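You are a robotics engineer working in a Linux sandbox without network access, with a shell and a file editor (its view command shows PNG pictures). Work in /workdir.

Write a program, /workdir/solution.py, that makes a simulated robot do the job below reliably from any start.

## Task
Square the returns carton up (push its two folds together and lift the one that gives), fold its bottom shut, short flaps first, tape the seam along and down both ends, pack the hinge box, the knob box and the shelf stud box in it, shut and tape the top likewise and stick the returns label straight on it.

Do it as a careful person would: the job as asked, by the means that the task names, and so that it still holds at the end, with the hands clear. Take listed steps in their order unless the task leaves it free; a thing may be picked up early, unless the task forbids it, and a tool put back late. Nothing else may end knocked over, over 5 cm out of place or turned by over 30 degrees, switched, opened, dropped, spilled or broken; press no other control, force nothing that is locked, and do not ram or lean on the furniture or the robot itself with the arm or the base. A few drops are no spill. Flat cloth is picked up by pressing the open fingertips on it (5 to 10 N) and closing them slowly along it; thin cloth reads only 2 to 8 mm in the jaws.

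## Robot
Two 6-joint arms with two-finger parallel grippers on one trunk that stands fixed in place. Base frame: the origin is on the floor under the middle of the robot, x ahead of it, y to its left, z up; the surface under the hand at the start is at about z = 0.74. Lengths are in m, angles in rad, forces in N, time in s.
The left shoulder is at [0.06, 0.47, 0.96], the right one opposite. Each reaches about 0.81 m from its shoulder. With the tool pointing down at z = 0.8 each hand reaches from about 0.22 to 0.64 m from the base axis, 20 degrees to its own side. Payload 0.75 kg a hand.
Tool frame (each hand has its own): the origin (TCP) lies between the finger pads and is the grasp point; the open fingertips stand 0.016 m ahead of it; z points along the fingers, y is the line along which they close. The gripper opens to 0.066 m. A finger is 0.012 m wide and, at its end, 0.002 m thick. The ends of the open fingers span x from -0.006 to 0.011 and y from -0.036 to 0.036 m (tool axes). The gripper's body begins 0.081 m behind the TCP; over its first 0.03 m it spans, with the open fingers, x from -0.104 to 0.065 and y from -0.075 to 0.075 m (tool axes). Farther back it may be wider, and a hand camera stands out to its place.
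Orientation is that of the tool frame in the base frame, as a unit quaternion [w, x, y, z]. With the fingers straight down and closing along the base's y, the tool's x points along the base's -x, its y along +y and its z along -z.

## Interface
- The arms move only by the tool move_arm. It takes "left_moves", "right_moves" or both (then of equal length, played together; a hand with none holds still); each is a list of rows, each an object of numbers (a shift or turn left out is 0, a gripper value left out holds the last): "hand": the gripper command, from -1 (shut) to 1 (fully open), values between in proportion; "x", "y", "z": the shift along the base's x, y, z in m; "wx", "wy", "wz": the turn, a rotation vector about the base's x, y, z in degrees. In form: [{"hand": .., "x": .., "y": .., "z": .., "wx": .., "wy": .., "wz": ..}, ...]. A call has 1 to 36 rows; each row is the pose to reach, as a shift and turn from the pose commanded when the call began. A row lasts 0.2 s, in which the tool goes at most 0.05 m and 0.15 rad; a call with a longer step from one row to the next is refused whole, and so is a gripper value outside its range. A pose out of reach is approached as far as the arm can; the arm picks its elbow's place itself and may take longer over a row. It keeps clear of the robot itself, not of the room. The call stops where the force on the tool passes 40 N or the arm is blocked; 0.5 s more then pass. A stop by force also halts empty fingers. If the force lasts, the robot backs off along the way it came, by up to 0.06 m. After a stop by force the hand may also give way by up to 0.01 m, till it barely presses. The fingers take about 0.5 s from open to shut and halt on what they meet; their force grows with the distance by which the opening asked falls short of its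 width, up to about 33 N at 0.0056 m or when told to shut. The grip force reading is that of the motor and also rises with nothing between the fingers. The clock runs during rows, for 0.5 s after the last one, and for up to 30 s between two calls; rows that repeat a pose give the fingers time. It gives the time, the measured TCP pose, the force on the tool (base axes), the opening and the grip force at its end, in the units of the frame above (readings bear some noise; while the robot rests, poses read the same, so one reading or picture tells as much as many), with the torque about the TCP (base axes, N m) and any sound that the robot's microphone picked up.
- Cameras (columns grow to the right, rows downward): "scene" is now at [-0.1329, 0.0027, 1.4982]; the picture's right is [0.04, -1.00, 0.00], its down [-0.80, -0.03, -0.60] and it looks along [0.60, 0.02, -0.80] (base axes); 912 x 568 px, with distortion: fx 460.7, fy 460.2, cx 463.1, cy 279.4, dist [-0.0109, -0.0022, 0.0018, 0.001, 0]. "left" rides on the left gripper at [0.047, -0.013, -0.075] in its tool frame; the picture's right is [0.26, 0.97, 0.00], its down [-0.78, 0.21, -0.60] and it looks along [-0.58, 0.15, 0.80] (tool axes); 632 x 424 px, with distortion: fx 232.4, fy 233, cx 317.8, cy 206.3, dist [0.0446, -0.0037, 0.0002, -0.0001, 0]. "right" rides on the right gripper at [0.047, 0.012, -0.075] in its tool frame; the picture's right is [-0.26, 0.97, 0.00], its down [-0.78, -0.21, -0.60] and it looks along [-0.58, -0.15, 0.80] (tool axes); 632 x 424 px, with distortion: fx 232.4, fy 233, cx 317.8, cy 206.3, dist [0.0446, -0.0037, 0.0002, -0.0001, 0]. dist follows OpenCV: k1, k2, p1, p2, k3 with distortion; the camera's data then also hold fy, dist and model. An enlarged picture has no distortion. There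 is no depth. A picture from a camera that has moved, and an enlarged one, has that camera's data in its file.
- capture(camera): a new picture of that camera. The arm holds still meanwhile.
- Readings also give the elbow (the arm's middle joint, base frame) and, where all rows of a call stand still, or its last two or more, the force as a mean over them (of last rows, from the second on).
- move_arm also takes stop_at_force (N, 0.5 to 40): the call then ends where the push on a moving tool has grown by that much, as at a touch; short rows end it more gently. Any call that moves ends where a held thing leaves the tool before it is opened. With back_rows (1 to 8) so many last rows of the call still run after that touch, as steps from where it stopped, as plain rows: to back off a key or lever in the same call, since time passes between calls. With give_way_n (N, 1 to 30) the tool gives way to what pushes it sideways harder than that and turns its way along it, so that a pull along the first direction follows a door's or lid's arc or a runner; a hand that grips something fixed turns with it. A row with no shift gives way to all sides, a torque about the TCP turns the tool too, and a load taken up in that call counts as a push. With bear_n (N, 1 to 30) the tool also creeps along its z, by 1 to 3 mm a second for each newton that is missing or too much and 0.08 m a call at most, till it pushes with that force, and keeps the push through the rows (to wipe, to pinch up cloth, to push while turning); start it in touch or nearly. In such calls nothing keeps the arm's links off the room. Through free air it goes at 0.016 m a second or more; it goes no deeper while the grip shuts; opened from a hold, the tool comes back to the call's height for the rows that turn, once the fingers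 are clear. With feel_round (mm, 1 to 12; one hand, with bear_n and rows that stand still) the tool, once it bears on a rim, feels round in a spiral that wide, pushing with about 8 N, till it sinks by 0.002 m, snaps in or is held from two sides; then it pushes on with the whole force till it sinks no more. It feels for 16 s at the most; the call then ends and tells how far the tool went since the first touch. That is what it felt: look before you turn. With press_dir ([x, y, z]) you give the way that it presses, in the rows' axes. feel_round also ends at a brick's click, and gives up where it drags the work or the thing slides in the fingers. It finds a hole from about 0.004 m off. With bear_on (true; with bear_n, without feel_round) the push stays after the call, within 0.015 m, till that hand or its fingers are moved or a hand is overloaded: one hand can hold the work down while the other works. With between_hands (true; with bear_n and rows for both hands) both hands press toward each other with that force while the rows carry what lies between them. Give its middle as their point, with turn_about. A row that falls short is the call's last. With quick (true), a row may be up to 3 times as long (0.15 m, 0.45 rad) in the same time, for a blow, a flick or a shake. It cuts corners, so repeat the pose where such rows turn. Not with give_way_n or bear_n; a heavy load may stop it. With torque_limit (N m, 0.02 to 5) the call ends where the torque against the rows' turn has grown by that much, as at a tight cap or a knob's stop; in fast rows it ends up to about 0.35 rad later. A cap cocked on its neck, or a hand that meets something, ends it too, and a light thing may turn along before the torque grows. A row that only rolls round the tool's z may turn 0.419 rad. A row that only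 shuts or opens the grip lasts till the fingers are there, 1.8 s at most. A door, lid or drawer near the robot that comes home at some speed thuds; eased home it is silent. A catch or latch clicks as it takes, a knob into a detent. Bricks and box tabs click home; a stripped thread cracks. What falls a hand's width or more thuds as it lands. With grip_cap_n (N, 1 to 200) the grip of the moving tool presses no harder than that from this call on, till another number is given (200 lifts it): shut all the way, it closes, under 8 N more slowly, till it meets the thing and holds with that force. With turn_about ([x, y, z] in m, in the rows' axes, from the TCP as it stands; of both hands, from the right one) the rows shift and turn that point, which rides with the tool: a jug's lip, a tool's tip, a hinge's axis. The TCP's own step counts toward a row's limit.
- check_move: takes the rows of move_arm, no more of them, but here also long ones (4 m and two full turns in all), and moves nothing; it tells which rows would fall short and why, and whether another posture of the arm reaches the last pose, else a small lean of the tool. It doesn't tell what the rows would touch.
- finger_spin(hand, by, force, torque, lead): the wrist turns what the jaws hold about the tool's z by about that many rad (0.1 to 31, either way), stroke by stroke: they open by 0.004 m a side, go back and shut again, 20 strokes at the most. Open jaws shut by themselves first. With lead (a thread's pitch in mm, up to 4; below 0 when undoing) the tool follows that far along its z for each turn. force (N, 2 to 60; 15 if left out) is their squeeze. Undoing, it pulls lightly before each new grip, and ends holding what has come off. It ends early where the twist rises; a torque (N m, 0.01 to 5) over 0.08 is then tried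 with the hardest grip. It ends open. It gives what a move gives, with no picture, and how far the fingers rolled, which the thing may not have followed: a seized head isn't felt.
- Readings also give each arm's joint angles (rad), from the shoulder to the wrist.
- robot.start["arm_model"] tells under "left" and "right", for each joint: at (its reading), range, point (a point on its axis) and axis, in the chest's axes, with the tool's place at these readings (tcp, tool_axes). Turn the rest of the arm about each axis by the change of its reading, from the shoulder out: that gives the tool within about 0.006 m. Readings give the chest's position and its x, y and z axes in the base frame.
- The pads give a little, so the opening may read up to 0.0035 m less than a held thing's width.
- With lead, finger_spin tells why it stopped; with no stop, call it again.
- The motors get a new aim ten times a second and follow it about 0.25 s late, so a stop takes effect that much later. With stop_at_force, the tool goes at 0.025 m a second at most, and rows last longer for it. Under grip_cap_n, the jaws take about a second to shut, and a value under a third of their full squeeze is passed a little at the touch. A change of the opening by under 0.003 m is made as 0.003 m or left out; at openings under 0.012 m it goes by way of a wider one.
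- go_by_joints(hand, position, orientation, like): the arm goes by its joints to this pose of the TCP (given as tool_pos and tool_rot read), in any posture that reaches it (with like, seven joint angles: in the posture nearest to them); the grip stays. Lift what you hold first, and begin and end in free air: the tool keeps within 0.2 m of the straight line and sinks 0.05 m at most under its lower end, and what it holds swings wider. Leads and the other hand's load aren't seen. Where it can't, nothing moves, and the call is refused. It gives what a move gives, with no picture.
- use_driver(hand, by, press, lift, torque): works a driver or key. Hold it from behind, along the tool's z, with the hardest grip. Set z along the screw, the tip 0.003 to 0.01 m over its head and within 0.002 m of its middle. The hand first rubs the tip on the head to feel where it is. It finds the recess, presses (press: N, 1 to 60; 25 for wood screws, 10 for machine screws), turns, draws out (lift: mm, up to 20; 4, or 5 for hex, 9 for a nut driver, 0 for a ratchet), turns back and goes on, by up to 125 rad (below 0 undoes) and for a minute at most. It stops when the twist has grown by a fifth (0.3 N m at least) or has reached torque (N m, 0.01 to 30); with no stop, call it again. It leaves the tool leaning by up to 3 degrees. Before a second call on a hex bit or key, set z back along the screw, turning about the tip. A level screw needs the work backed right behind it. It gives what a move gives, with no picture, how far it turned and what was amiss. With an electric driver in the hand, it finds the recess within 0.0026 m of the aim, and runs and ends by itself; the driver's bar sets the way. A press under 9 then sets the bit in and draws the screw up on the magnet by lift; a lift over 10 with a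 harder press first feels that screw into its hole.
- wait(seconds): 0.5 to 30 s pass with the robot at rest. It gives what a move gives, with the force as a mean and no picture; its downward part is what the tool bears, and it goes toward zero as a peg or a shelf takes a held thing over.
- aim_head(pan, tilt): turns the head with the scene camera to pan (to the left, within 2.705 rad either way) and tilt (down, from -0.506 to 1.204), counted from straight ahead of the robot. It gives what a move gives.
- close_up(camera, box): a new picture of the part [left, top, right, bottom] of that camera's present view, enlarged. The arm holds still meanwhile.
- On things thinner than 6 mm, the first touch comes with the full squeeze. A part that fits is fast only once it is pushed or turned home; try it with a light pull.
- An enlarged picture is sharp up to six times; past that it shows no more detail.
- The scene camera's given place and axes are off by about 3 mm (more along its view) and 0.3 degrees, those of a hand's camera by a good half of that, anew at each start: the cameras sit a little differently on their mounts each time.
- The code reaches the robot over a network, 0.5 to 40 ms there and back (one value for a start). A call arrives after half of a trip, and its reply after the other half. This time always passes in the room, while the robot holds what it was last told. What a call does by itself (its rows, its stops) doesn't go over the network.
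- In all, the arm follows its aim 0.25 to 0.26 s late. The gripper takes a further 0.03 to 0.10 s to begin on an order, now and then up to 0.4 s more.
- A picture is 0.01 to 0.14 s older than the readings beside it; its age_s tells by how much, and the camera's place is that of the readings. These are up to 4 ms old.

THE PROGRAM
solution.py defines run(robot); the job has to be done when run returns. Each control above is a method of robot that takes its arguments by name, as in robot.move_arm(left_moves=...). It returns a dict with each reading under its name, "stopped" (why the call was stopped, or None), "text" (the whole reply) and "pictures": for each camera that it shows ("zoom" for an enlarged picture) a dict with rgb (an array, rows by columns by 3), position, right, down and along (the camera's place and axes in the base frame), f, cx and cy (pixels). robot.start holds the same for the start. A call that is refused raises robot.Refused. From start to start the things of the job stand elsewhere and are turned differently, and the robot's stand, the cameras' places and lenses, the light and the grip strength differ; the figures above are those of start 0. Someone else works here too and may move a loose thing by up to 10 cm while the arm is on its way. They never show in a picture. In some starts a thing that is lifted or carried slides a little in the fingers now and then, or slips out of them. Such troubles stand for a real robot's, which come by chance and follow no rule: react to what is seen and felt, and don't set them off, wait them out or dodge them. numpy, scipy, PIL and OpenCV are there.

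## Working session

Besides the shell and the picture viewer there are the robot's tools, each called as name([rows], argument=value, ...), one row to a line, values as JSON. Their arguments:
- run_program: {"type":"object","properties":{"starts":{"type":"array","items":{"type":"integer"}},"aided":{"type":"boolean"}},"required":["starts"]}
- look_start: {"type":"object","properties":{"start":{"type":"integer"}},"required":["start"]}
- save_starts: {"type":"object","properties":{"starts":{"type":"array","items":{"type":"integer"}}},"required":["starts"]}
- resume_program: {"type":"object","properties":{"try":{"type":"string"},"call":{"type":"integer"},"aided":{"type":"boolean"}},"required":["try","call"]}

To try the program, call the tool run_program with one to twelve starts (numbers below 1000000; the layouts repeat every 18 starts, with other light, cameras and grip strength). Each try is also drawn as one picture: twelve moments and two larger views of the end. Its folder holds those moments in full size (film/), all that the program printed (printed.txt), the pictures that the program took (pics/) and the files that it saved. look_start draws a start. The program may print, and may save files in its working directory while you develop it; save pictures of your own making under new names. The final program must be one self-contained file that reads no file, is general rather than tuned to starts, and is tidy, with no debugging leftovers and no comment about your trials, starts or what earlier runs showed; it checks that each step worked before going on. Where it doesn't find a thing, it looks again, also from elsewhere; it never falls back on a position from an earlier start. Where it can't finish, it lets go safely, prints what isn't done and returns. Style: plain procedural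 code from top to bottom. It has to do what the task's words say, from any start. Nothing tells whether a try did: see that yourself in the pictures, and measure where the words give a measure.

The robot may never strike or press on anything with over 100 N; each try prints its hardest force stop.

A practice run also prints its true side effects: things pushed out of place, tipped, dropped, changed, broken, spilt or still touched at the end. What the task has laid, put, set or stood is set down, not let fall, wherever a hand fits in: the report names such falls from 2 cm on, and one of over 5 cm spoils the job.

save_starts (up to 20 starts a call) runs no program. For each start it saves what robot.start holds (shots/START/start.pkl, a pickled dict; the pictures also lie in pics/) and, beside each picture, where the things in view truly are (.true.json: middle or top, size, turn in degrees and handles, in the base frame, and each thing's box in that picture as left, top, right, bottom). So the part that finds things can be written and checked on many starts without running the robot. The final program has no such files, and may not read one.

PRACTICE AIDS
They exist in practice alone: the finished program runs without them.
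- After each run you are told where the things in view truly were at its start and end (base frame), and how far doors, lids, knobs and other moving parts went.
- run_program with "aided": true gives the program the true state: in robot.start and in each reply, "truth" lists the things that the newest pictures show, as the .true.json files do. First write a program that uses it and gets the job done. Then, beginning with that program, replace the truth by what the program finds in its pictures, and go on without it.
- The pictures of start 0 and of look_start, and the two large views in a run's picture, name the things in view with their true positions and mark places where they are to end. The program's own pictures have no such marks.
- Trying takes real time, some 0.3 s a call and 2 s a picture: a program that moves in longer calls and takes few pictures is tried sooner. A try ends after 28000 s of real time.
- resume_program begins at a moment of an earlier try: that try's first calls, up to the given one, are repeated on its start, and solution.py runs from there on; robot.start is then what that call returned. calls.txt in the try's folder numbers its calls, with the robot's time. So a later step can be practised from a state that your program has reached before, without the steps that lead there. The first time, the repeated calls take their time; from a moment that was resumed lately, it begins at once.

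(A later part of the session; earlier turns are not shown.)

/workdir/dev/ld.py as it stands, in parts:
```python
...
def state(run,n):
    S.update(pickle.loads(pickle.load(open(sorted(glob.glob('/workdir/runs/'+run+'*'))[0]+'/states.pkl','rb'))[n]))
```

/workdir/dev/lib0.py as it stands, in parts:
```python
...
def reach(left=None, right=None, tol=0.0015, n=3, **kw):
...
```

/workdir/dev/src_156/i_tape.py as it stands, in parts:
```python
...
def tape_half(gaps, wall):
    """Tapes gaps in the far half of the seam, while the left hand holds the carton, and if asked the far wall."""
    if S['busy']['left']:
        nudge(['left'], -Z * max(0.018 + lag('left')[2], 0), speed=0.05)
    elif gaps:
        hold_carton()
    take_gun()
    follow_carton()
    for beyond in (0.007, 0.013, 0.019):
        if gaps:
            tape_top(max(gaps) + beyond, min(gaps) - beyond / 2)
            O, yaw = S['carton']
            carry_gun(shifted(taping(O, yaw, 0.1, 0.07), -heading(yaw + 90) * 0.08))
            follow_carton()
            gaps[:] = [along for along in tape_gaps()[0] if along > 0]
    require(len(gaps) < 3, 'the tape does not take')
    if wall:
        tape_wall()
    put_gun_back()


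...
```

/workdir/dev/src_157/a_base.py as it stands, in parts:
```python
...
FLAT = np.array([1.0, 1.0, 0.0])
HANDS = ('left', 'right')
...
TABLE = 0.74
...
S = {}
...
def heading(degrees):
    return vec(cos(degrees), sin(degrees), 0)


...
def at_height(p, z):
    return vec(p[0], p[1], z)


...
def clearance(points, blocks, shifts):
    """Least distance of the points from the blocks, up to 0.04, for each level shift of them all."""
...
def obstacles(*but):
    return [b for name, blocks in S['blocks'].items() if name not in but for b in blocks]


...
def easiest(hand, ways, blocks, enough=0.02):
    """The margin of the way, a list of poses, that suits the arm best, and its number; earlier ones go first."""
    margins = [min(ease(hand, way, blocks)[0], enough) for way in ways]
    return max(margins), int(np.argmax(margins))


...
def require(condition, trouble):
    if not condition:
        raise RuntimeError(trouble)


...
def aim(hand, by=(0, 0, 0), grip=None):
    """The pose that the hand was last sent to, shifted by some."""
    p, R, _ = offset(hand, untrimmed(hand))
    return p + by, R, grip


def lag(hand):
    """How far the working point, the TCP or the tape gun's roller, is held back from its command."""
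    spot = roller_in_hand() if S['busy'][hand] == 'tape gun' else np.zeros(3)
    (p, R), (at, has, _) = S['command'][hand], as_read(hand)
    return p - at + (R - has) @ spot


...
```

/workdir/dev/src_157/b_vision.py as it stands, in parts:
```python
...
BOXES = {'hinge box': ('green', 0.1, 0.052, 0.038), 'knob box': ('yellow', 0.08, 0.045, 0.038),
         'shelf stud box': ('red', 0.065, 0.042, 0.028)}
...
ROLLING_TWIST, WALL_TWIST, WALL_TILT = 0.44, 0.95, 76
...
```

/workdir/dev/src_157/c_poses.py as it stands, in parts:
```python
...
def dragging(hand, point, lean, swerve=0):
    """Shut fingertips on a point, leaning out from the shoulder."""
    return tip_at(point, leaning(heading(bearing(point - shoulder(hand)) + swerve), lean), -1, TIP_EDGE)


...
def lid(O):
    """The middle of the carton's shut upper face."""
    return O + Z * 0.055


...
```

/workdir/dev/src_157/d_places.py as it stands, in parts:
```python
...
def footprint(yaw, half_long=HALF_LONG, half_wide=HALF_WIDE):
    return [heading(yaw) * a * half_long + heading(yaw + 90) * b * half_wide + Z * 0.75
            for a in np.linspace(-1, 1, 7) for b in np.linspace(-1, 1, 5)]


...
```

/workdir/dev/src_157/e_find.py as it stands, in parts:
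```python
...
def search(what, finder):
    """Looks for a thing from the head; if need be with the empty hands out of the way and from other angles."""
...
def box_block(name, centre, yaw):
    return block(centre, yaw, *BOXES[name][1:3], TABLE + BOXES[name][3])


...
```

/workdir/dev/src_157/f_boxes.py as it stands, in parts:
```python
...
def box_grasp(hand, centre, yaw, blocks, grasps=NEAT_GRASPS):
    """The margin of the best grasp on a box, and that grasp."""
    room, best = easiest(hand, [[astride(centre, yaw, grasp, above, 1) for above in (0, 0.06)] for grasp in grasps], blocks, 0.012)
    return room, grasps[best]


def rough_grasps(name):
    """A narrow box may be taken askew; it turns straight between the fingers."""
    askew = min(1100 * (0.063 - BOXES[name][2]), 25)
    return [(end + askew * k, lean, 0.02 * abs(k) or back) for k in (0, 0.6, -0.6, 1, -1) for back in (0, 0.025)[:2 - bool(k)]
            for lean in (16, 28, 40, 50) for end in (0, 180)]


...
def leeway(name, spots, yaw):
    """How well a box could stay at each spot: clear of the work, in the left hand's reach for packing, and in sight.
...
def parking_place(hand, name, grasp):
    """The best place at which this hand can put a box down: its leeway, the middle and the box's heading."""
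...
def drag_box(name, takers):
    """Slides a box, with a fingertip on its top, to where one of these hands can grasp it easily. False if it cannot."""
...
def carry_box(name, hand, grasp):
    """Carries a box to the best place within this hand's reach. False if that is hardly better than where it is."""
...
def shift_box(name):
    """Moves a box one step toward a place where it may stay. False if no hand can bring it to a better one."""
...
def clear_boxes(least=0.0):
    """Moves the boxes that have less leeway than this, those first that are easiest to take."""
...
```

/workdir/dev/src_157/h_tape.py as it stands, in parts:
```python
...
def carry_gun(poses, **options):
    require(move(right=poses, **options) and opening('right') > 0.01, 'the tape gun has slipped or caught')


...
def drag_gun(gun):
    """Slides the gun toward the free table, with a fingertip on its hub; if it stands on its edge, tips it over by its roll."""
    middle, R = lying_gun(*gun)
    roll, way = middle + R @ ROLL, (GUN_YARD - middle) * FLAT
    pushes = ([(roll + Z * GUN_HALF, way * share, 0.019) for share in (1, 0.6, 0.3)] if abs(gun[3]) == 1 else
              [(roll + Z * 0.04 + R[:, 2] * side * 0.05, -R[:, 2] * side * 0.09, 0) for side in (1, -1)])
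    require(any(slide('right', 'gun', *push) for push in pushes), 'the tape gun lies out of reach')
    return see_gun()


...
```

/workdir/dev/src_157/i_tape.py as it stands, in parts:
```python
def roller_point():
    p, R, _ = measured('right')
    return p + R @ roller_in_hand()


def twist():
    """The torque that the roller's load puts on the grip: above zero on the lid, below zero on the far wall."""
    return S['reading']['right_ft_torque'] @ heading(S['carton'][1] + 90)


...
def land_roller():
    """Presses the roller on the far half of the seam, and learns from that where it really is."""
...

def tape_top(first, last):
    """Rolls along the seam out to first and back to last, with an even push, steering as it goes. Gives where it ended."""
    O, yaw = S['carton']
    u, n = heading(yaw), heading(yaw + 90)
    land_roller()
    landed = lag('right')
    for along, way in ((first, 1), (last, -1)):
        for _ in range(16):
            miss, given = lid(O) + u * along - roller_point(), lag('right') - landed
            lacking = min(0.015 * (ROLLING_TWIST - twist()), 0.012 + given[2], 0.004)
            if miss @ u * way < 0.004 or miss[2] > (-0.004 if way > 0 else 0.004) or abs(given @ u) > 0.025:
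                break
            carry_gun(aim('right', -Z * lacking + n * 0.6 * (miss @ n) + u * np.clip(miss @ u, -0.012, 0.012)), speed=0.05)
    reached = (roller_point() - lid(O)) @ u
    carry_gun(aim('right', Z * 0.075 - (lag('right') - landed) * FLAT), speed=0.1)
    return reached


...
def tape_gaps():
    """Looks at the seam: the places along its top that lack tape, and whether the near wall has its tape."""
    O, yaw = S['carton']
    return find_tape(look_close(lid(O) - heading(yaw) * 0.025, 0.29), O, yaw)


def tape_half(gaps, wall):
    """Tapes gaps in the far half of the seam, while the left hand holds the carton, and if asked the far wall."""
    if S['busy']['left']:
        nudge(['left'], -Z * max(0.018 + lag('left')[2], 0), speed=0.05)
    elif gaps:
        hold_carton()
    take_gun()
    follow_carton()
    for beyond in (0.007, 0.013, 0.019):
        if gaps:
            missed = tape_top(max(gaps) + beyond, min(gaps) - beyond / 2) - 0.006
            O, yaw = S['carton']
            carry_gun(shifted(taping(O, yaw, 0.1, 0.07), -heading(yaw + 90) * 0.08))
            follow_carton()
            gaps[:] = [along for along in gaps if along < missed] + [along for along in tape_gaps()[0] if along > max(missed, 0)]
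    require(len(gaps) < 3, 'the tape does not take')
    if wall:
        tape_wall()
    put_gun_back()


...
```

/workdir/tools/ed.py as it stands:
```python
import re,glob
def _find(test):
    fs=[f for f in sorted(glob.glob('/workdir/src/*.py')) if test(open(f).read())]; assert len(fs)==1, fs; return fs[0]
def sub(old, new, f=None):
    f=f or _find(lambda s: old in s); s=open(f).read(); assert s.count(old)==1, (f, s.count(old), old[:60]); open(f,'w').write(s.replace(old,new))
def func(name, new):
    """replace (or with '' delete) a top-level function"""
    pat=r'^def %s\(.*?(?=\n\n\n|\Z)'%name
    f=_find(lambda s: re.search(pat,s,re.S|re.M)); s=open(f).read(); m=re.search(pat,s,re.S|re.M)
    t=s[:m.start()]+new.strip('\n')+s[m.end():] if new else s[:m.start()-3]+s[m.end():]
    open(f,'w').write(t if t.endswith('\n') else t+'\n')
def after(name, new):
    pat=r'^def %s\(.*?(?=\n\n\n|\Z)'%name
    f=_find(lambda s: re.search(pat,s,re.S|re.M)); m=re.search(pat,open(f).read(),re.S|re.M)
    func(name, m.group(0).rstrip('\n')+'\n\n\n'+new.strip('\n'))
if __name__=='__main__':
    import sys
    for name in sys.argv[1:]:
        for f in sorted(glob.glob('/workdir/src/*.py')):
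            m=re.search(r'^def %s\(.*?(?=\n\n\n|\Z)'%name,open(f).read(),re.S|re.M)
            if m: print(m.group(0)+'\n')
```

```bash
cd /workdir && PYTHONPATH=tools python3 - <<'P'
from ed import *
func('tape_top','''def tape_top(first, last, aside):
    """Rolls along the seam out to first and back to last, with an even push. False if it has run off the far end."""
    O, yaw = S['carton']
    u, n = heading(yaw), heading(yaw + 90)
    land_roller()
    landed = lag('right')
    for along, way in ((first, 1), (last, -1)):
        for _ in range(16):
            at, given = roller_point() - lid(O), lag('right') - landed
            on_lid = at[2] > -0.004 and (at @ u < 0.1 or twist() > 0.28)
            if not on_lid or (along - at @ u) * way < 0.004 or abs(given @ u) > 0.025:
                break
            lacking = min(0.015 * (ROLLING_TWIST - twist()), 0.012 + given[2], 0.004)
            step = u * np.clip(along - at @ u, -0.012, 0.012) + n * 0.6 * (aside - at @ n) - Z * lacking
            carry_gun(aim('right', step), speed=0.05)
    carry_gun(aim('right', Z * 0.075 - (lag('right') - landed) * FLAT), speed=0.1)
    return on_lid
''')
sub('''    for beyond in (0.007, 0.013, 0.019):
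        if gaps:
            missed = tape_top(max(gaps) + beyond, min(gaps) - beyond / 2) - 0.006
''','''    for beyond, aside in ((0.007, 0.004), (0.013, 0.01), (0.019, 0.001)):
        if gaps:
            first, last = max(gaps) + beyond, min(gaps) - beyond / 2
            if not tape_top(first, last, aside) and last < 0.086:
                tape_top(min(first, 0.086), last, aside)
''')
sub("[along for along in gaps if along < missed] + [along for along in tape_gaps()[0] if along > max(missed, 0)]","[along for along in tape_gaps()[0] if along > 0]")
P
awk '/MARK 4[0-9][0-9] put_gun_back/{p=1} p' runs/157_start60/log.txt | grep -v -E '^   (stroke|carton|choose)' | sed 's/  */ /g; s/\. / /g; s/\.\]/]/g; s/\[ /[/g; s/ TRUE//; s/ lag/ L/; s/-0\([] ]\)/0\1/g; s/ C\[.*//' | cut -c1-115 | awk '!/^ #5[3-9]/'
```

```text
MARK 444 put_gun_back t=554 real=709 w87.4 bb=90 fb=90 lb=92 
 tape #451 .....##### near wall False
MARK 490 arrange t=606 real=771 O[0.382 -0.009 0.866] y163.0 t[0 0 -1] th91.3 bb=90 fb=90 lb=92 rb=92 
 gun [0.451 -0.41 ] 17 err [7 1] -0.4 1
 gun by hand [0.447 -0.41 ] 17 err [3 1] 0.1
 STOP #516 stopped in row 1 (right hand): the force on the tool passed its limit at 40 N (the readings are from aft
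Trying again, because the fingers have missed the handle of the tape gun
 gun [0.45 -0.406] 17 err [7 1] -0.4 1
 gun by hand [0.447 -0.407] 17 err [4 0] -0.4
 gripped o19.4 miss[0 7 -2] L-9 F21
MARK 534 take_gun t=655 real=842 w91.3 bb=90 fb=90 lb=92 
 sight #539 roller [0 0 -7] turn [0 -3 0]
 sight #553 roller [3 0 -10] turn [0 -4 0]
 tape #571 ########## near wall True
 sight #575 roller [3 0 -9] turn [0 -3 0]
 sight #586 roller [3 0 -8] turn [0 -3 0]
 #600 [123 -6 -6] L[-10 9 30] F[7 5 -5] M-0.04 o19.2 
 #601 [121 -4 -5] L[-13 11 30] F[7 4 -4] M-0.21 o19.2 
 #602 [121 -3 -6] L[-17 12 30] F[7 4 -5] M-0.33 o19.2 
 #603 [121 -2 -5] L[-18 12 29] F[6 4 -4] M-0.31 o19.2 
 #604 [120 -2 -6] L[-19 13 29] F[8 4 -5] M-0.36 o19.2 
 #605 [119 -2 -6] L[-19 13 29] F[7 4 -5] M-0.41 o19.2 
 sight #607 roller [3 0 -9] turn [0 -3 0]
 #608 [120 -1 -6] L[-23 14 29] F[8 4 -4] M-0.53 o19.2 [128 -2 -9] t75 sw-2
 #609 [118 -2 -5] L[-26 16 28] F[8 5 -5] M-0.63 o19.2 [126 -2 -7] t75 sw-2
 #610 [117 -1 -5] L[-29 16 27] F[9 5 -4] M-0.63 o19.4 [125 -1 -8] t74 sw-2
 #611 [115 -1 -4] L[-31 16 26] F[9 4 -4] M-0.74 o19.4 [125 -2 -8] t74 sw-2
 #612 [114 -2 -5] L[-31 17 26] F[10 5 -4] M-0.76 o19.4 [124 1 -9] t74 sw-2
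 #613 [114 -2 -9] L[-32 17 25] F[8 4 -4] M-0.82 o19.4 [124 0 -12] t74 sw-1
 #614 [114 -2 -10] L[-32 17 21] F[8 4 -3] M-0.78 o19.4 [125 -1 -13] t74 sw-1
 #615 [113 -4 -13] L[-32 18 19] F[8 3 -3] M-0.77 o19.4 [126 -2 -15] t73 sw-1
 #616 [113 -3 -14] L[-32 18 15] F[7 1 -4] M-0.73 o19.4 [125 1 -16] t73 sw-1
 #617 [113 -3 -16] L[-34 18 12] F[6 1 -3] M-0.84 o19.7 [124 0 -17] t73 sw-1
 #618 [113 -3 -17] L[-32 18 8] F[5 0 -1] M-0.80 o19.7 [124 0 -19] t73 sw0
 #619 [112 -4 -22] L[-32 18 8] F[6 1 -1] M-0.86 o19.7 [126 -1 -24] t72 sw0
 #620 [112 -4 -26] L[-30 17 8] F[6 1 -1] M-0.89 o19.7 [124 -1 -28] t73 sw0
 #621 [111 -3 -31] L[-29 16 7] F[6 0 -1] M-0.94 o19.7 [127 -1 -32] t72 sw0
 #622 [111 -2 -35] L[-26 14 6] F[6 0 0] M-0.79 o19.7 [126 2 -36] t72 sw1
 #623 [111 -1 -36] L[-27 12 2] F[6 0 0] M-0.77 o19.7 [126 1 -37] t72 sw1
 #624 [111 -3 -41] L[-27 13 3] F[5 0 1] M-0.80 o19.7 [127 3 -43] t72 sw2
 #625 [112 -4 -46] L[-28 14 2] F[7 0 1] M-0.79 o19.7 [126 5 -48] t72 sw2
 #626 [155 2 -46] L[2 9 21] F[-5 -3 -5] M0.12 o19.2 [160 11 -49] t76 sw2
 STOP #628 stopped in row 1 (right hand): the held thing left the tool; the commanded pose is now the measured one
Trying again, because the tape gun has slipped or caught
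 gun [0.684 -0.196] 102 no truth -2
Stopped, because the tape gun lies out of reach Not done: taping its bottom, packing the boxes, folding its top shu
```

```bash
cd /workdir && python3 dev/pv.py 3 520 157_start60:607,636,638,640,642,644 2>&1 | tail -3; sed -n '625,630p' runs/157_start60/calls.txt | cut -c1-250; cat src/f_boxes.py
```

```text
625 731.5 s move_arm
626 732.9 s move_arm
627 733.6 s move_arm
628 734.6 s move_arm
629 736.2 s move_arm
630 738.2 s wait


# --------------------------------------------------------------- the boxes


def astride(centre, yaw, grasp, above, grip):
    """Fingers astride a box in a grasp: by how much they are turned from its length, their lean, and how far they hold back."""
    turned, lean, back = grasp
    return on_box(centre - heading(yaw + 180 * round(turned / 180)) * back, heading(yaw + turned), lean, above, grip)


def box_grasp(hand, centre, yaw, blocks, grasps=NEAT_GRASPS):
    """The margin of the best grasp on a box, and that grasp."""
    room, best = easiest(hand, [[astride(centre, yaw, grasp, above, 1) for above in (0, 0.06)] for grasp in grasps], blocks, 0.012)
    return room, grasps[best]


def rough_grasps(name):
    """A narrow box may be taken askew; it turns straight between the fingers."""
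    askew = min(1100 * (0.063 - BOXES[name][2]), 25)
    return [(end + askew * k, lean, 0.02 * abs(k) or back) for k in (0, 0.6, -0.6, 1, -1) for back in (0, 0.025)[:2 - bool(k)]
            for lean in (16, 28, 40, 50) for end in (0, 180)]


def take_box(hand, name, grasp):
    """Picks a box up, aiming by the hand's own camera."""
    centre, yaw = S[name]
    _, length, width, height = BOXES[name]
    travel(**{hand: astride(centre, yaw, grasp, 0.06, 1)})
    for above in (0.04, None):
        found = find_box(look(hand), name)
        require(found and np.linalg.norm(found[0] - centre) < 0.03, 'the %s is not under the hand' % name)
        centre, yaw = found[0], yaw + wrap(found[1] - yaw, 180)
        if above:
            move(**{hand: astride(centre, yaw, grasp, above, 1)})
            settle([hand])
    move(**{hand: astride(centre, yaw, grasp, 0.033, 1)}, speed=0.06)
    require(lower(hand, astride(centre, yaw, grasp, 0, 1)), 'a finger has landed on or beside the ' + name)
    grip([hand], -1, 15)
    require(0.022 < opening(hand) < 0.06, 'the fingers have missed the ' + name)
    p, R, _ = measured(hand)
    S['load'][hand] = (cuboid(centre, turn(Z, yaw + grasp[0]), vec(length, width, height)) - p) @ R
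    S['busy'][hand], S['taken at'] = name, aim(hand)
    del S['blocks'][name]
    require(move(**{hand: raised(hand, aim(hand), 0.05)}, speed=0.12), 'the %s has slipped' % name)


def set_down(hand, pose):
    """Lowers the held box from just above the pose until it stands, and opens the fingers a little."""
    name = S['busy'][hand]
    move(**{hand: shifted(pose, Z * 0.016)}, speed=0.1)
    settle([hand])
    for _ in range(12):
        if measured(hand)[0][2] < pose[0][2] - 0.005 or force(hand)[2] > 8:
            break
        nudge([hand], -Z * 0.004, speed=0.05)
    require(opening(hand) > 0.022, 'the %s has slipped' % name)
    require(measured(hand)[0][2] < pose[0][2] + 0.014, 'the %s has landed on something' % name)
    grip([hand], jaws(opening(hand) + 0.012))
    S['busy'][hand], S['load'][hand] = None, ()


def put_box_back(hand):
    travel(**{hand: shifted(S['taken at'], Z * 0.05)}, exact=False)
    set_down(hand, S['taken at'])


def leeway(name, spots, yaw):
    """How well a box could stay at each spot: clear of the work, in the left hand's reach for packing, and in sight.

    Of the spots that are in the way, those are better from which the left hand can take it on.
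    """
    blocks = obstacles(name, 'carton') + [block(*S['packing place'], 0.24, 0.3, 0.9)]
    reach = np.max([ease('left', [astride(0 * Z, yaw, grasp, above, 1) for above in (0, 0.06)], blocks, spots)
                    for grasp in NEAT_GRASPS], axis=0)
    apart = clearance(S['work room'], [box_block(name, 0 * Z, yaw)], -spots)
    hidden = clearance(np.outer((0.02, 0.06, 0.11), (-0.75, -0.38, 1)) + Z * 0.77, blocks, spots) < 0.01
    return np.minimum(reach - 0.006, apart - 0.015) - 0.006 * hidden + 2 * np.minimum(reach - 0.015, 0) * (apart < 0.015)


def parking_place(hand, name, grasp):
    """The best place at which this hand can put a box down: its leeway, the middle and the box's heading."""
    spots = np.array([(x, y, 0) for x in np.arange(S['near edge'] + 0.05, 0.6, 0.02)
                      for y in np.arange(-0.16, S['left edge'] - 0.05, 0.02)])
    blocks, best = obstacles(name), (-1, None)
    for yaw in range(-150, 181, 30):
        room = np.minimum(ease(hand, [astride(0 * Z, yaw, (0, *grasp[1:]), above, 1) for above in (0, 0.06)], blocks, spots),
                          clearance(np.array(footprint(yaw, 0.06, 0.05)), blocks, spots))
        free = spots[room > 0.006]
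        if len(free):
            later = leeway(name, free, yaw)
            scores = (np.minimum(later, 0.02) + 0.5 * np.minimum(room[room > 0.006], 0.02)
                      - 0.01 * np.linalg.norm(free - S[name][0] * FLAT, axis=1) + 0.01 * free[:, 1])
            k = scores.argmax()
            best = max(best, (scores[k], (later[k], free[k], yaw)), key=lambda found: found[0])
    return best[1]


def slide(hand, name, start, by, depth):
    """Moves a thing with a fingertip that is pressed on its top by depth, or else set beside it. False if the arm has no room."""
    ways = [[dragging(hand, start + shift, lean, swerve) for shift in (Z * 0.03, 0 * Z, by)]
            for lean in (15, 28, 40, 50) for swerve in (0, 35, -35, 70, -70)]
    room, best = easiest(hand, ways, obstacles(name), 0.015)
    if room > 0.008:
        travel(**{hand: ways[best][0]})
        require(press([hand], depth) if depth else lower(hand, ways[best][1]), 'the fingertip has missed the ' + name)
        nudge([hand], by + unit(by) * 0.008, speed=0.04)
        nudge([hand], Z * 0.05)
        stand_clear([hand])
    return room > 0.008


def drag_box(name, takers):
    """Slides a box, with a fingertip on its top, to where one of these hands can grasp it easily. False if it cannot."""
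    centre, yaw = S[name]
    top, blocks = at_height(centre, TABLE + BOXES[name][3]), obstacles(name)
    body = footprint(yaw, BOXES[name][1] / 2, BOXES[name][2] / 2) + centre * FLAT
    for by in (heading(a) * far for far in (0.04, 0.07, 0.11) for a in range(180, 540, 30)):
        if (clearance(body, blocks, np.outer((0.4, 0.7, 1), by)).min() > 0.003 and centre[0] + by[0] > S['near edge'] + 0.04
                and max(box_grasp(hand, centre + by, yaw, blocks, rough_grasps(name)[:16])[0] for hand in takers) > 0.0115):
            if any(slide(hand, name, top, by, 0.007) for hand in HANDS):
                return True
    return False


def carry_box(name, hand, grasp):
    """Carries a box to the best place within this hand's reach. False if that is hardly better than where it is."""
    centre, yaw = S[name]
    now, place = leeway(name, (centre * FLAT)[None], yaw)[0], parking_place(hand, name, grasp)
    if not place or place[0] < now + 0.006 or place[0] < 0 and np.linalg.norm(place[1] - centre * FLAT) < 0.035:
        return False
    take_box(hand, name, grasp)
    pose = astride(*place[1:], (0, *grasp[1:]), 0, None)
    travel(**{hand: shifted(pose, Z * 0.05)}, exact=False)
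    set_down(hand, pose)
    S[name] = at_height(place[1], centre[2]), place[2]
    S['blocks'][name] = [box_block(name, *S[name])]
    move(**{hand: raised(hand, aim(hand), 0.06)})
    stand_clear([hand])
    return True


def shift_box(name):
    """Moves a box one step toward a place where it may stay. False if no hand can bring it to a better one."""
    see_box(name)
    room, grasp = {}, {}
    for hand in HANDS:
        room[hand], grasp[hand] = box_grasp(hand, *S[name], obstacles(name), rough_grasps(name))
    cramped = [hand for hand in HANDS if room[hand] < 0.01]
    moved = (any(carry_box(name, hand, grasp[hand]) for hand in HANDS if hand not in cramped)
             or cramped and drag_box(name, cramped)
             or any(carry_box(name, hand, grasp[hand]) for hand in cramped if room[hand] > -0.002))
    return bool(moved and see_box(name))


def clear_boxes(least=0.0):
    """Moves the boxes that have less leeway than this, those first that are easiest to take."""
    settled = []
    for name in BOXES:
        see_box(name)
    for _ in range(10):
        names = [name for name in BOXES if name not in settled and leeway(name, (S[name][0] * FLAT)[None], S[name][1])[0] < least]
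        if names:
            name = max(names, key=lambda name: box_grasp('left', *S[name], obstacles(name), rough_grasps(name)[:8])[0])
            settled = [] if persist(shift_box, name) else settled + [name]
```

View /workdir/m.png

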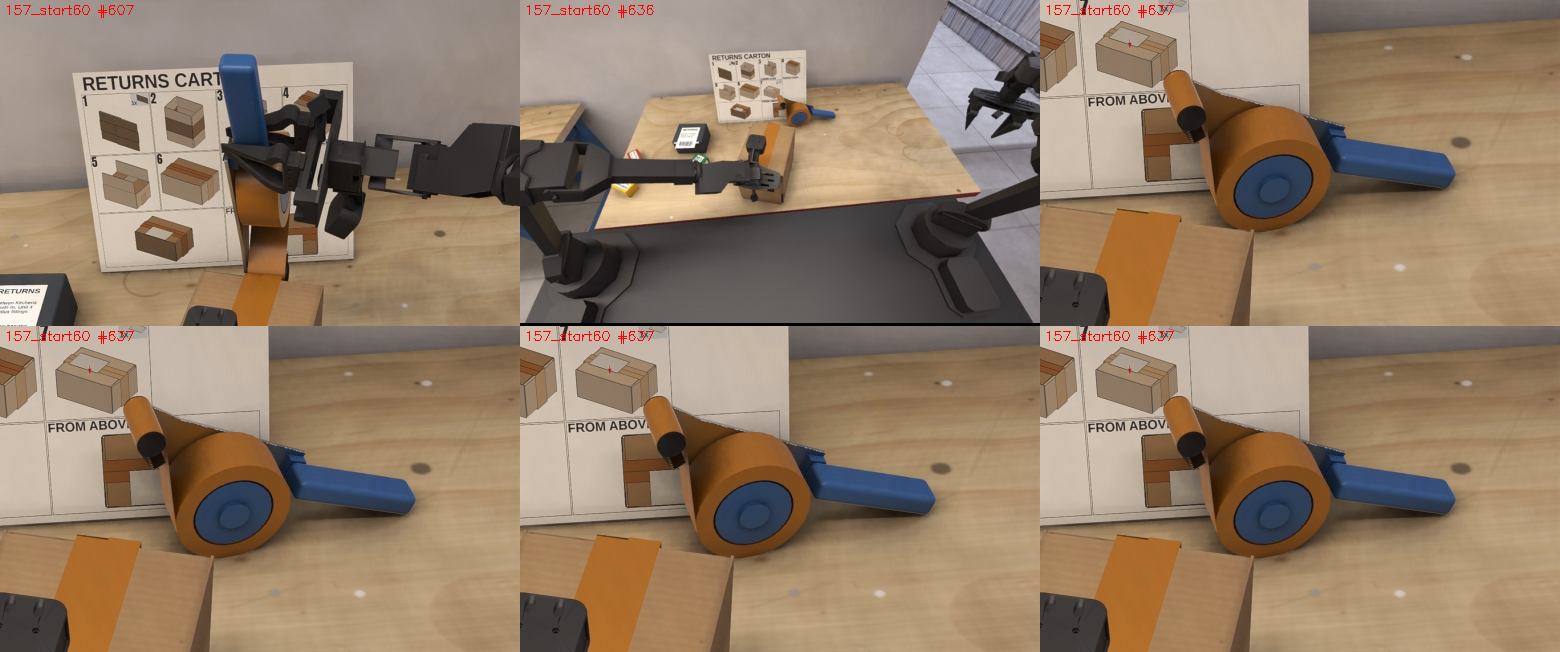

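```bash
cd /workdir && grep -n -E 'stud|Try|Stop' runs/157_start82/log.txt | cut -c1-170; python3 dev/pv.py 4 400 157_start82:132,135,143,937,944,951,960,963 2>&1 | tail -3; python3 tools/ed.py find_box see_box; cat src/j_pack.py
```

```text
5:   shelf stud box #13 [ 0.528 -0.008] -87 err [-1. -2.] -0.7
13:   shelf stud box #54 [ 0.526 -0.008] -87 err [-3. -2.] -0.6
19:   shelf stud box #60 [ 0.526 -0.008] -87 err [-3. -2.] -0.6
34:   shelf stud box #133 [ 0.526 -0.008] -87 err [-3. -2.] -0.8
35:   MOVED #134 shelf stud box [53. 17.  0.] -2 hand 0.08
36:Trying again, because the shelf stud box is not under the hand
37:   MOVED #136 shelf stud box [21.  7.  0.] 0 hand 0.10
38:   shelf stud box #151 [0.599 0.016] -89 err [-4. -2.] -0.8
316:   shelf stud box #782 [0.598 0.017] -86 err [-5. -1.] 1.9
317:   shelf stud box #796 [0.599 0.017] -89 err [-4. -1.] -1.0
337:   shelf stud box #859 [0.598 0.017] -87 err [-5. -1.] 1.0
338:   shelf stud box #873 [0.598 0.017] -89 err [-5. -1.] -0.8
340:Trying again, because the shelf stud box is not under the hand
341:   shelf stud box #901 [0.599 0.017] -88 err [-4. -1.] 0.3
342:   shelf stud box #915 [0.599 0.016] 90 err [-4. -2.] -2.4
344:Trying again, because the shelf stud box is not under the hand
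345:   shelf stud box #942 [0.599 0.017] -87 err [-4. -1.] 1.1
346:   shelf stud box #956 [0.599 0.016] -88 err [-4. -2.] 0.3
348:Stopped, because a finger has landed on or beside the shelf stud box. Not done: packing the boxes, folding its top shut, taping its top, labelling it.
def find_box(picture, name):
    size = vec(*BOXES[name][1:])
    return find_cuboid(picture, box_masks(picture, name), picture['dark'], size, TABLE + size[2] / 2)

def see_box(name):
    """Finds a box from the head or, where something hides it, with the left hand's camera."""
    try:
        see(name, lambda picture: find_box(picture, name), lambda found: found[0])
    except RuntimeError:
        S[name] = peer_for_box(name)
    S['blocks'][name] = [box_block(name, *S[name])]
    return S[name]



# ---------------------------------------------------------------- packing

def turn_over():
    """Lifts the carton between the hands, rolls it upright and sets it down where it is to be packed."""
    if S['carton'][0][2] == BOTTOM_UP:
        goal, goal_yaw, _ = choose(to_pack, SEAM_YAWS, S['carton'][0], obstacles('carton'))
        O, yaw = arrange(to_lift, [goal_yaw])
        way = flipping(O, yaw, goal + TOP, goal_yaw, -0.016)
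        approach(*rolling_over(O, yaw, 180, 0.03, -10))
        require(move_both(way[:1], speed=0.04), 'the hands have caught on the carton')
        require(move_both(way[1:-2], speed=0.08, spin=29), 'the carton has caught on something')
        S['flaps'] = 0, 0
        note_carton(goal + TOP, goal_yaw, standing_panels(UPRIGHT, 0, 0, 0, 90, 0, 0, 0, 0))
        if move_both(way[-2:-1], speed=0.07):
            move_both(way[-1:], speed=0.04)
        require(move_both(releasing(*S['carton']), speed=0.08), 'a hand has caught on something')
    O, yaw = see_standing()
    if len(find_tape(look_close(O + Z * 0.1, 0.26), at_height(O, BOTTOM_UP), yaw)[0]) < 4:
        S['carton'], S['flaps'] = (at_height(O, BOTTOM_UP), yaw), (90, 90)
        raise RuntimeError('the carton has not turned over')


def pack_box(name, along, above):
    see_box(name)
    for _ in range(3):
        if box_grasp('left', *S[name], obstacles(name))[0] > 0.002 or not shift_box(name):
            break
    take_box('left', name, box_grasp('left', *S[name], obstacles(name))[1])
    O, yaw = see_standing()
    way = entering(O, yaw)
    travel(left=way[0])
    require(move(left=way[1:] + [in_carton(O, yaw, along / 2, 0.085)], speed=0.12), 'the %s has slipped' % name)
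    settle(['left'])
    move(left=in_carton(O, yaw, along, 0.045 + above / 2), speed=0.08)
    settle(['left'])
    set_down('left', in_carton(O, yaw, along, above))
    move(left=[in_carton(O, yaw, along, 0.045 + above / 2), in_carton(O, yaw, along / 2, 0.085)], speed=0.14)
    shows = box_inside(look('left'), name, O, yaw)
    move(left=way[::-1], speed=0.14)
    require(shows > 0.06, 'the %s is not in the carton' % name)
```

View /workdir/m.png

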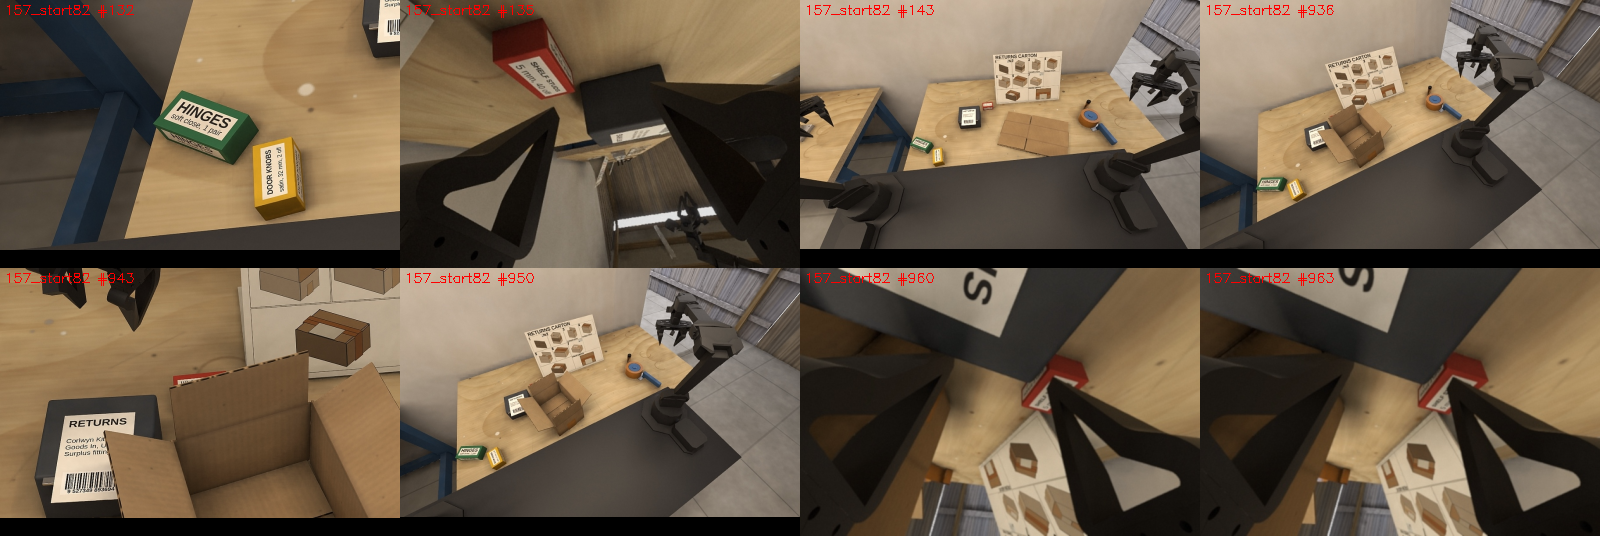

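```bash
cd /workdir && cat dev/ld.py; sed -n '20,45p' runs/157_start82/log.txt | cut -c1-150; python3 tools/ed.py dragging on_box footprint box_block; grep -n 'NEAT_GRASPS =' -A1 src/*.py
```

```text
import pickle,sys,re,glob
exec(''.join(open(f).read() for f in sorted(glob.glob('/workdir/src/*.py'))))
np.set_printoptions(precision=3,suppress=True,linewidth=190)
def load(run):
    """[(call, picture as the program saw it, truth, state, reading)]"""
    out=[]
    try:
        st=pickle.load(open(sorted(glob.glob('/workdir/runs/'+run+'*'))[0]+'/states.pkl','rb')); d=pickle.loads(st[max(st)])
        S.update({k:d[k] for k in ('drawings','near edge','left edge') if k in d})
    except Exception as e: print(e)
    for n,pic,T,s,r in pickle.load(open(sorted(glob.glob('/workdir/runs/'+run+'*'))[0]+'/pics.pkl','rb')):
        out.append((n,pic,T,s,r))
    return out
def ready(item):
    n,pic,T,s,r=item; S.update({'eye offsets':np.zeros(6),'joint offsets':{h:np.zeros(6) for h in HANDS}}); S.update(s); S['reading']=r
    p=dict(pic,rgb=cv2.imdecode(pic['rgb'],1)); cam='scene'
    if p['rgb'].shape[0]==424 and p['f']<300: cam=min(HANDS,key=lambda h:np.linalg.norm(vec(*r[h+'_tool_pos'])-p['position']))
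    p=true_view(p,cam)
    if 'dist' not in p: p.update(rgb=cv2.resize(p['rgb'],None,fx=.5,fy=.5,interpolation=cv2.INTER_AREA),f=p['f']/2,cx=p['cx']/2-.25,cy=p['cy']/2-.25)
    w=s.get(cam+' wood')
    if w is None: w=wood_colour(p,at_height(measured(cam)[0],TABLE)+np.stack(np.meshgrid(*[np.arange(-.15,.15,0.005)]*2,0),-1)[:,:,0])
    return sort_colours(p,w)
def pic(run,n): 
    it=[i for i in load(run) if i[0]==n][0]; return ready(it),it[2]

def state(run,n):
    S.update(pickle.loads(pickle.load(open(sorted(glob.glob('/workdir/runs/'+run+'*'))[0]+'/states.pkl','rb'))[n]))
   knob box #61 [0.251 0.037] 84 err [ 1. -2.] 0.0
   took knob box [160.2   40.     0.02] #76 l[0.246 0.055 0.806] lag[ 2 -4  5] F[ 3 -2 -3] o46 r[ 0.284 -0.624  1.033] lag[-2 -1 -3] F[1 0 0] o66
      box-tip [-4.  5. -3.] 1
   knob box #89 [0.269 0.278] 11 err [ 0. -2.] 0.4
MARK 89 shift_box t=96 real=119 O[ 0.369 -0.234  0.746] y-111.7 t[ 0.9 -0.4 -0. ] th2.0 
   hinge box #90 [0.379 0.106] -76 err [-1. -2.] -0.2
   MOVED #104 hinge box [-36.  -2.   0.] 25 hand 0.05
   hinge box #107 [0.339 0.104] -52 err [-2. -2.] -0.7
MARK 107 shift_box t=117 real=138 O[ 0.369 -0.234  0.746] y-111.7 t[ 0.9 -0.4 -0. ] th2.0 
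   hinge box #108 [0.34  0.104] -51 err [-1. -2.] 0.5
   took hinge box [ 0. 16.  0.] #120 l[0.338 0.106 0.803] lag[ 5 -8 10] F[ 0  0 -4] o51 r[ 0.283 -0.624  1.033] lag[-2 -1 -3] F[1 0 0] o66
      box-tip [10.  3. -7.] 1
   hinge box #132 [0.349 0.375] 62 err [ 0. -2.] -1.4
MARK 132 shift_box t=147 real=168 O[ 0.369 -0.234  0.746] y-111.7 t[ 0.9 -0.4 -0. ] th2.0 
   shelf stud box #133 [ 0.526 -0.008] -87 err [-3. -2.] -0.8
   MOVED #134 shelf stud box [53. 17.  0.] -2 hand 0.08
Trying again, because the shelf stud box is not under the hand
   MOVED #136 shelf stud box [21.  7.  0.] 0 hand 0.10
   shelf stud box #151 [0.599 0.016] -89 err [-4. -2.] -0.8
MARK 151 shift_box t=169 real=189 O[ 0.369 -0.234  0.746] y-111.7 t[ 0.9 -0.4 -0. ] th2.0 
   carton #152 [ 0.368 -0.234] -110.8 [] m0.96 err [-2. -0.] 0.9  th2.0 
   choose to_square [ 0.36 -0.19] -80 23
   carton #156 [ 0.37  -0.228] -110.9 [] m0.92 err [0. 5.] 0.8  th2.0 
MARK 174 drag_flat t=191 real=214 O[ 0.375 -0.19   0.746] y-89.4 t[ 1.  0. -0.] th2.0 
   carton #175 [ 0.373 -0.189] -89.1 [] m0.91 err [-2.  1.] 0.3  th2.0 
   carton #179 [ 0.373 -0.196] -89.6 [] m0.94 err [-2. -6.] -0.1  th2.0 
def dragging(hand, point, lean, swerve=0):
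    """Shut fingertips on a point, leaning out from the shoulder."""
    return tip_at(point, leaning(heading(bearing(point - shoulder(hand)) + swerve), lean), -1, TIP_EDGE)

def on_box(centre, way, lean, above, grip):
    """Fingers astride a box whose length lies along way."""
    return tip_at(at_height(centre, TABLE + 0.015 + above) + way * 0.017, leaning(way, lean), grip)

def footprint(yaw, half_long=HALF_LONG, half_wide=HALF_WIDE):
    return [heading(yaw) * a * half_long + heading(yaw + 90) * b * half_wide + Z * 0.75
            for a in np.linspace(-1, 1, 7) for b in np.linspace(-1, 1, 5)]

def box_block(name, centre, yaw):
    return block(centre, yaw, *BOXES[name][1:3], TABLE + BOXES[name][3])

src/b_vision.py:9:NEAT_GRASPS = ((0, 16, 0), (180, 16, 0))
src/b_vision.py-10-LABEL_LONG, LABEL_WIDE, LABEL_HEIGHT = 0.114, 0.076, TABLE + 0.075
```

```bash
cd /workdir && cat > dev/t1.py <<'P'
exec(open('dev/ld.py').read())
state('157_start82',151)
name='shelf stud box'; c,yaw=S[name]; print(c,yaw,{k:np.array(v) for k,v in S['blocks'].items() if k in ('feeder','leaflet','label','fixed','carton')}, list(S['blocks']))
print('leeway',leeway(name,(c*FLAT)[None],yaw))
for h in HANDS:
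    r,g=box_grasp(h,c,yaw,obstacles(name),rough_grasps(name)); print(h,r,g,parking_place(h,name,g))
top,blocks=at_height(c,TABLE+BOXES[name][3]),obstacles(name)
body = footprint(yaw, BOXES[name][1] / 2, BOXES[name][2] / 2) + c * FLAT
for far in (0.04,0.07,0.11,0.15):
  for a in range(180,540,30):
    by=heading(a)*far; cl=clearance(body, blocks, np.outer((0.4, 0.7, 1), by)).min()
    if cl<0.003: continue
    g=[box_grasp(hand, c + by, yaw, blocks, rough_grasps(name)[:16])[0] for hand in HANDS]
    g2=[box_grasp(hand, c + by, yaw, blocks, rough_grasps(name))[0] for hand in HANDS]
    s=[easiest(hand,[[dragging(hand, top + shift, lean, swerve) for shift in (Z * 0.03, 0 * Z, by)] for lean in (15, 28, 40, 50) for swerve in (0, 35, -35, 70, -70)],blocks,0.015)[0] for hand in HANDS]
    print(far,a%360,np.round(np.r_[cl,g,g2,s]*1000).astype(int))
P
python3 dev/t1.py
```

```text
[0.599 0.016 0.754] -88.79259403297797 {'leaflet': array([[ 0.725, -0.257, -0.   ,  0.1  ,  0.228,  0.8  ],
       [ 0.745, -0.257, -0.   ,  0.1  ,  0.228,  0.87 ],
       [ 0.77 , -0.257, -0.   ,  0.1  ,  0.228,  0.94 ],
       [ 0.795, -0.257, -0.   ,  0.1  ,  0.228,  1.01 ]]), 'feeder': array([[0.493, 0.122, 0.303, 0.06 , 0.059, 0.815],
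       [0.467, 0.122, 0.303, 0.057, 0.038, 0.815]]), 'carton': array([[   0.367,   -0.235, -110.811,    0.192,    0.125,    0.753]])} ['robot', 'leaflet', 'feeder', 'gun', 'shelf stud box', 'carton', 'knob box', 'hinge box']
leeway [-0.086]
left -0.014516483140224162 (23.099999999999998, 40, 0.02) (np.float64(0.025), array([0.59, 0.38, 0.  ]), -90)
right -0.010167881068391102 (156.9, 50, 0.02) (np.float64(0.010848304962728044), array([0.35, 0.2 , 0.  ]), 60)
0.04 180 [ 15 -20 -14 -10  12   1  -1]
0.04 210 [ 19 -16  -7 -12  12   1  -2]
0.04 240 [ 12 -31 -14 -11   4  -4  -2]
0.04 270 [  4 -38 -31  -9 -13 -12   0]
0.04 0 [ 13 -43 -64 -23 -38 -18 -14]
0.04 30 [ 22 -38 -69 -19 -38 -12 -33]
0.04 60 [ 28 -31 -64  -5 -38  -5 -33]
0.04 90 [ 24 -15 -50 -10 -32  -9 -10]
0.04 120 [  4 -14 -38 -10 -11 -12   9]
0.07 180 [ 14 -10   9  -3  12   1  -2]
0.07 210 [ 28 -12  12 -10  12   1  -2]
0.07 240 [ 18 -31   3  -5  12 -12  -2]
0.07 270 [  4 -43 -25 -31 -14 -18  -2]
0.07 0 [ 13 -70 -90 -38 -47 -22 -33]
0.07 30 [ 27 -47 -99 -27 -57 -12 -37]
0.07 60 [ 38 -31 -90  -5 -51  -5 -35]
0.07 90 [ 24  -6 -66  -6 -38  -5 -33]
0.11 180 [14  4 12  4 12  1 -2]
0.11 270 [  4 -65 -25 -38 -14 -33  -2]
0.11 0 [  13 -106 -126  -62  -81  -35  -53]
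0.11 30 [  35  -72 -138  -38  -97  -18  -76]
0.11 60 [  40  -31 -126    1  -88   -4  -73]
0.11 90 [ 24   0 -90   1 -55  -5 -46]
0.15 180 [14 10 12 10 12  1 -2]
0.15 270 [  4 -90 -21 -58 -14 -52  -2]
0.15 0 [  13 -143 -162  -97 -116  -68  -85]
0.15 30 [  40  -99 -178  -50 -137  -33 -115]
0.15 60 [  40  -37 -162    0 -125    1 -112]
0.15 90 [  25   10 -115   10  -83   -5  -76]
```

```bash
cd /workdir && nproc && PYTHONPATH=tools python3 - <<'P'
from ed import *
sub('''def slide(hand, name, start, by, depth):
    """Moves a thing with a fingertip that is pressed on its top by depth, or else set beside it. False if the arm has no room."""''',
'''def slide(hand, name, start, by, depth, least):
    """Moves a thing with a fingertip, pressed on its top by depth or else set beside it. False if the margin is under least."""''')
sub('''    if room > 0.008:
        travel(**{hand: ways[best][0]})''','''    if room > least:
        travel(**{hand: ways[best][0]})''')
sub('''    return room > 0.008
''','''    return room > least
''')
sub("def drag_box(name, takers):","def drag_box(name, takers, least):")
sub("rough_grasps(name)[:16])[0] for hand in takers) > 0.0115):","rough_grasps(name)[:16])[0] for hand in takers) > 0.0075 + least / 2):")
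sub("slide(hand, name, top, by, 0.007)","slide(hand, name, top, by, 0.007, least)")
sub("require(any(slide('right', 'gun', *push) for push in pushes), 'the tape gun lies out of reach')","require(any(slide('right', 'gun', *push, least) for least in MARGINS for push in pushes), 'the tape gun lies out of reach')")
func('shift_box','''def shift_box(name):
    """Moves a box one step toward a place where it may stay. False if no hand can bring it to a better one.

    The worse it lies, the less margin the hand is allowed.
    """
    centre, yaw = see_box(name)
    now, room, grasp = leeway(name, (centre * FLAT)[None], yaw)[0], {}, {}
    for hand in HANDS:
        room[hand], grasp[hand] = box_grasp(hand, centre, yaw, obstacles(name), rough_grasps(name))
    cramped = [hand for hand in HANDS if room[hand] < 0.01]
    moved = any(carry_box(name, hand, grasp[hand], now) for hand in HANDS if hand not in cramped)
    for least in MARGINS[:1 + int(max(-now, 0) / 0.02)]:
        moved = (moved or cramped and drag_box(name, cramped, least)
                 or any(carry_box(name, hand, grasp[hand], now) for hand in cramped if room[hand] > least / 2 - 0.006))
    return bool(moved and see_box(name))
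''')
sub('''def carry_box(name, hand, grasp):
    """Carries a box to the best place within this hand's reach. False if that is hardly better than where it is."""
    centre, yaw = S[name]
    now, place = leeway(name, (centre * FLAT)[None], yaw)[0], parking_place(hand, name, grasp)
''','''def carry_box(name, hand, grasp, now):
    """Carries a box to the best place within this hand's reach. False if its leeway there is hardly more than now."""
    centre, place = S[name][0], parking_place(hand, name, grasp)
''')
sub("NEAT_GRASPS = ((0, 16, 0), (180, 16, 0))\n","NEAT_GRASPS = ((0, 16, 0), (180, 16, 0))\nMARGINS = (0.008, 0.0, -0.008, -0.016)\n")
P
cat > dev/boxsim.py <<'P'
exec(open('dev/ld.py').read())
import time,multiprocessing as mp
runs={}
for d in sorted(glob.glob('runs/1[45]*_start*')):
    try: m=re.search(r'MARK (\d+) get_bearings',open(d+'/log.txt').read())
    except Exception: continue
    if m: runs[int(d.split('start')[1])%18]=(d[5:],int(m[1]))
ev=[]
def see_box(name): S['blocks'][name]=[box_block(name,*S[name])]; return S[name]
def take_box(hand,name,grasp):
    ev.append('%s%s%.0f'%(name[0],hand[0].upper(),1000*box_grasp(hand,*S[name],obstacles(name),[grasp])[0]))
nop=lambda *a,**k:True
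travel=set_down=move=stand_clear=press=lower=nudge=raised=aim=nop
_slide=slide
def slide(hand,name,start,by,depth,least):
    r=_slide(hand,name,start,by,depth,least)
    if r: S[name]=S[name][0]+by,S[name][1]; ev.append('%s~%s%.0f'%(name[0],hand[0],least*1000))
    return r
def one(job):
    lay,k=job; rng=np.random.default_rng(lay*100+k); S.clear(); state(*runs[lay]); ev.clear(); t=time.time()
    name=list(BOXES)[k%3]; c,yaw=S[name]
    for _ in range(100):
        by=heading(rng.uniform(0,360))*rng.uniform(0.06,0.1)
        body=np.array(footprint(yaw,BOXES[name][1]/2,BOXES[name][2]/2))+c*FLAT
        if clearance(body,obstacles(name,'leaflet'),np.outer((.3,.6,1),by)).min()>0.005 and clearance(body,S['blocks']['leaflet'],by[None])[0]>-0.02 and c[0]+by[0]>S['near edge']+.04 and c[1]+by[1]<S['left edge']-.04: break
    S[name]=c+by,yaw; clear_boxes()
    lw=[leeway(n,(S[n][0]*FLAT)[None],S[n][1])[0] for n in BOXES]
    return lay,k,name[0],np.round((c+by)[:2],2),np.round(np.array(lw)*1000).astype(int),' '.join(ev),round(time.time()-t)
if __name__=='__main__':
    res=mp.Pool(int(sys.argv[2])).map(one,[(l,k) for l in sorted(runs) for k in range(int(sys.argv[1]))],1)
    print(len(res),'cases; layouts',len(runs))
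    for r in res:
        if r[4].min()<-15 or re.search(r'~.(0|-)|[LR]-[3-9]|[LR]-1\d',r[5]): print(*r)
P
time OMP_NUM_THREADS=1 timeout 560 python3 dev/boxsim.py 6 $(nproc)
```

```text
2
108 cases; layouts 18
4 2 s [0.65 0.01] [25 25 22] kL12 hL12 s~l-8 sR12 sL12 2
4 5 s [0.66 0.01] [25 25 22] kL12 hL12 s~l-16 sR12 sL12 2
7 2 s [ 0.7  -0.03] [  25   23 -199] hL12 k~l8 kL12 2
8 2 s [ 0.65 -0.01] [25 25 10] hL12 kL12 s~r-16 sR12 1
8 5 s [ 0.67 -0.04] [25 25 16] hL12 kL12 s~r-16 sR12 1
10 5 s [0.61 0.04] [25 25 25] kL12 h~l8 hL12 s~l0 sL11 1
real	0m42.848s
user	1m23.180s
sys	0m0.985s
```

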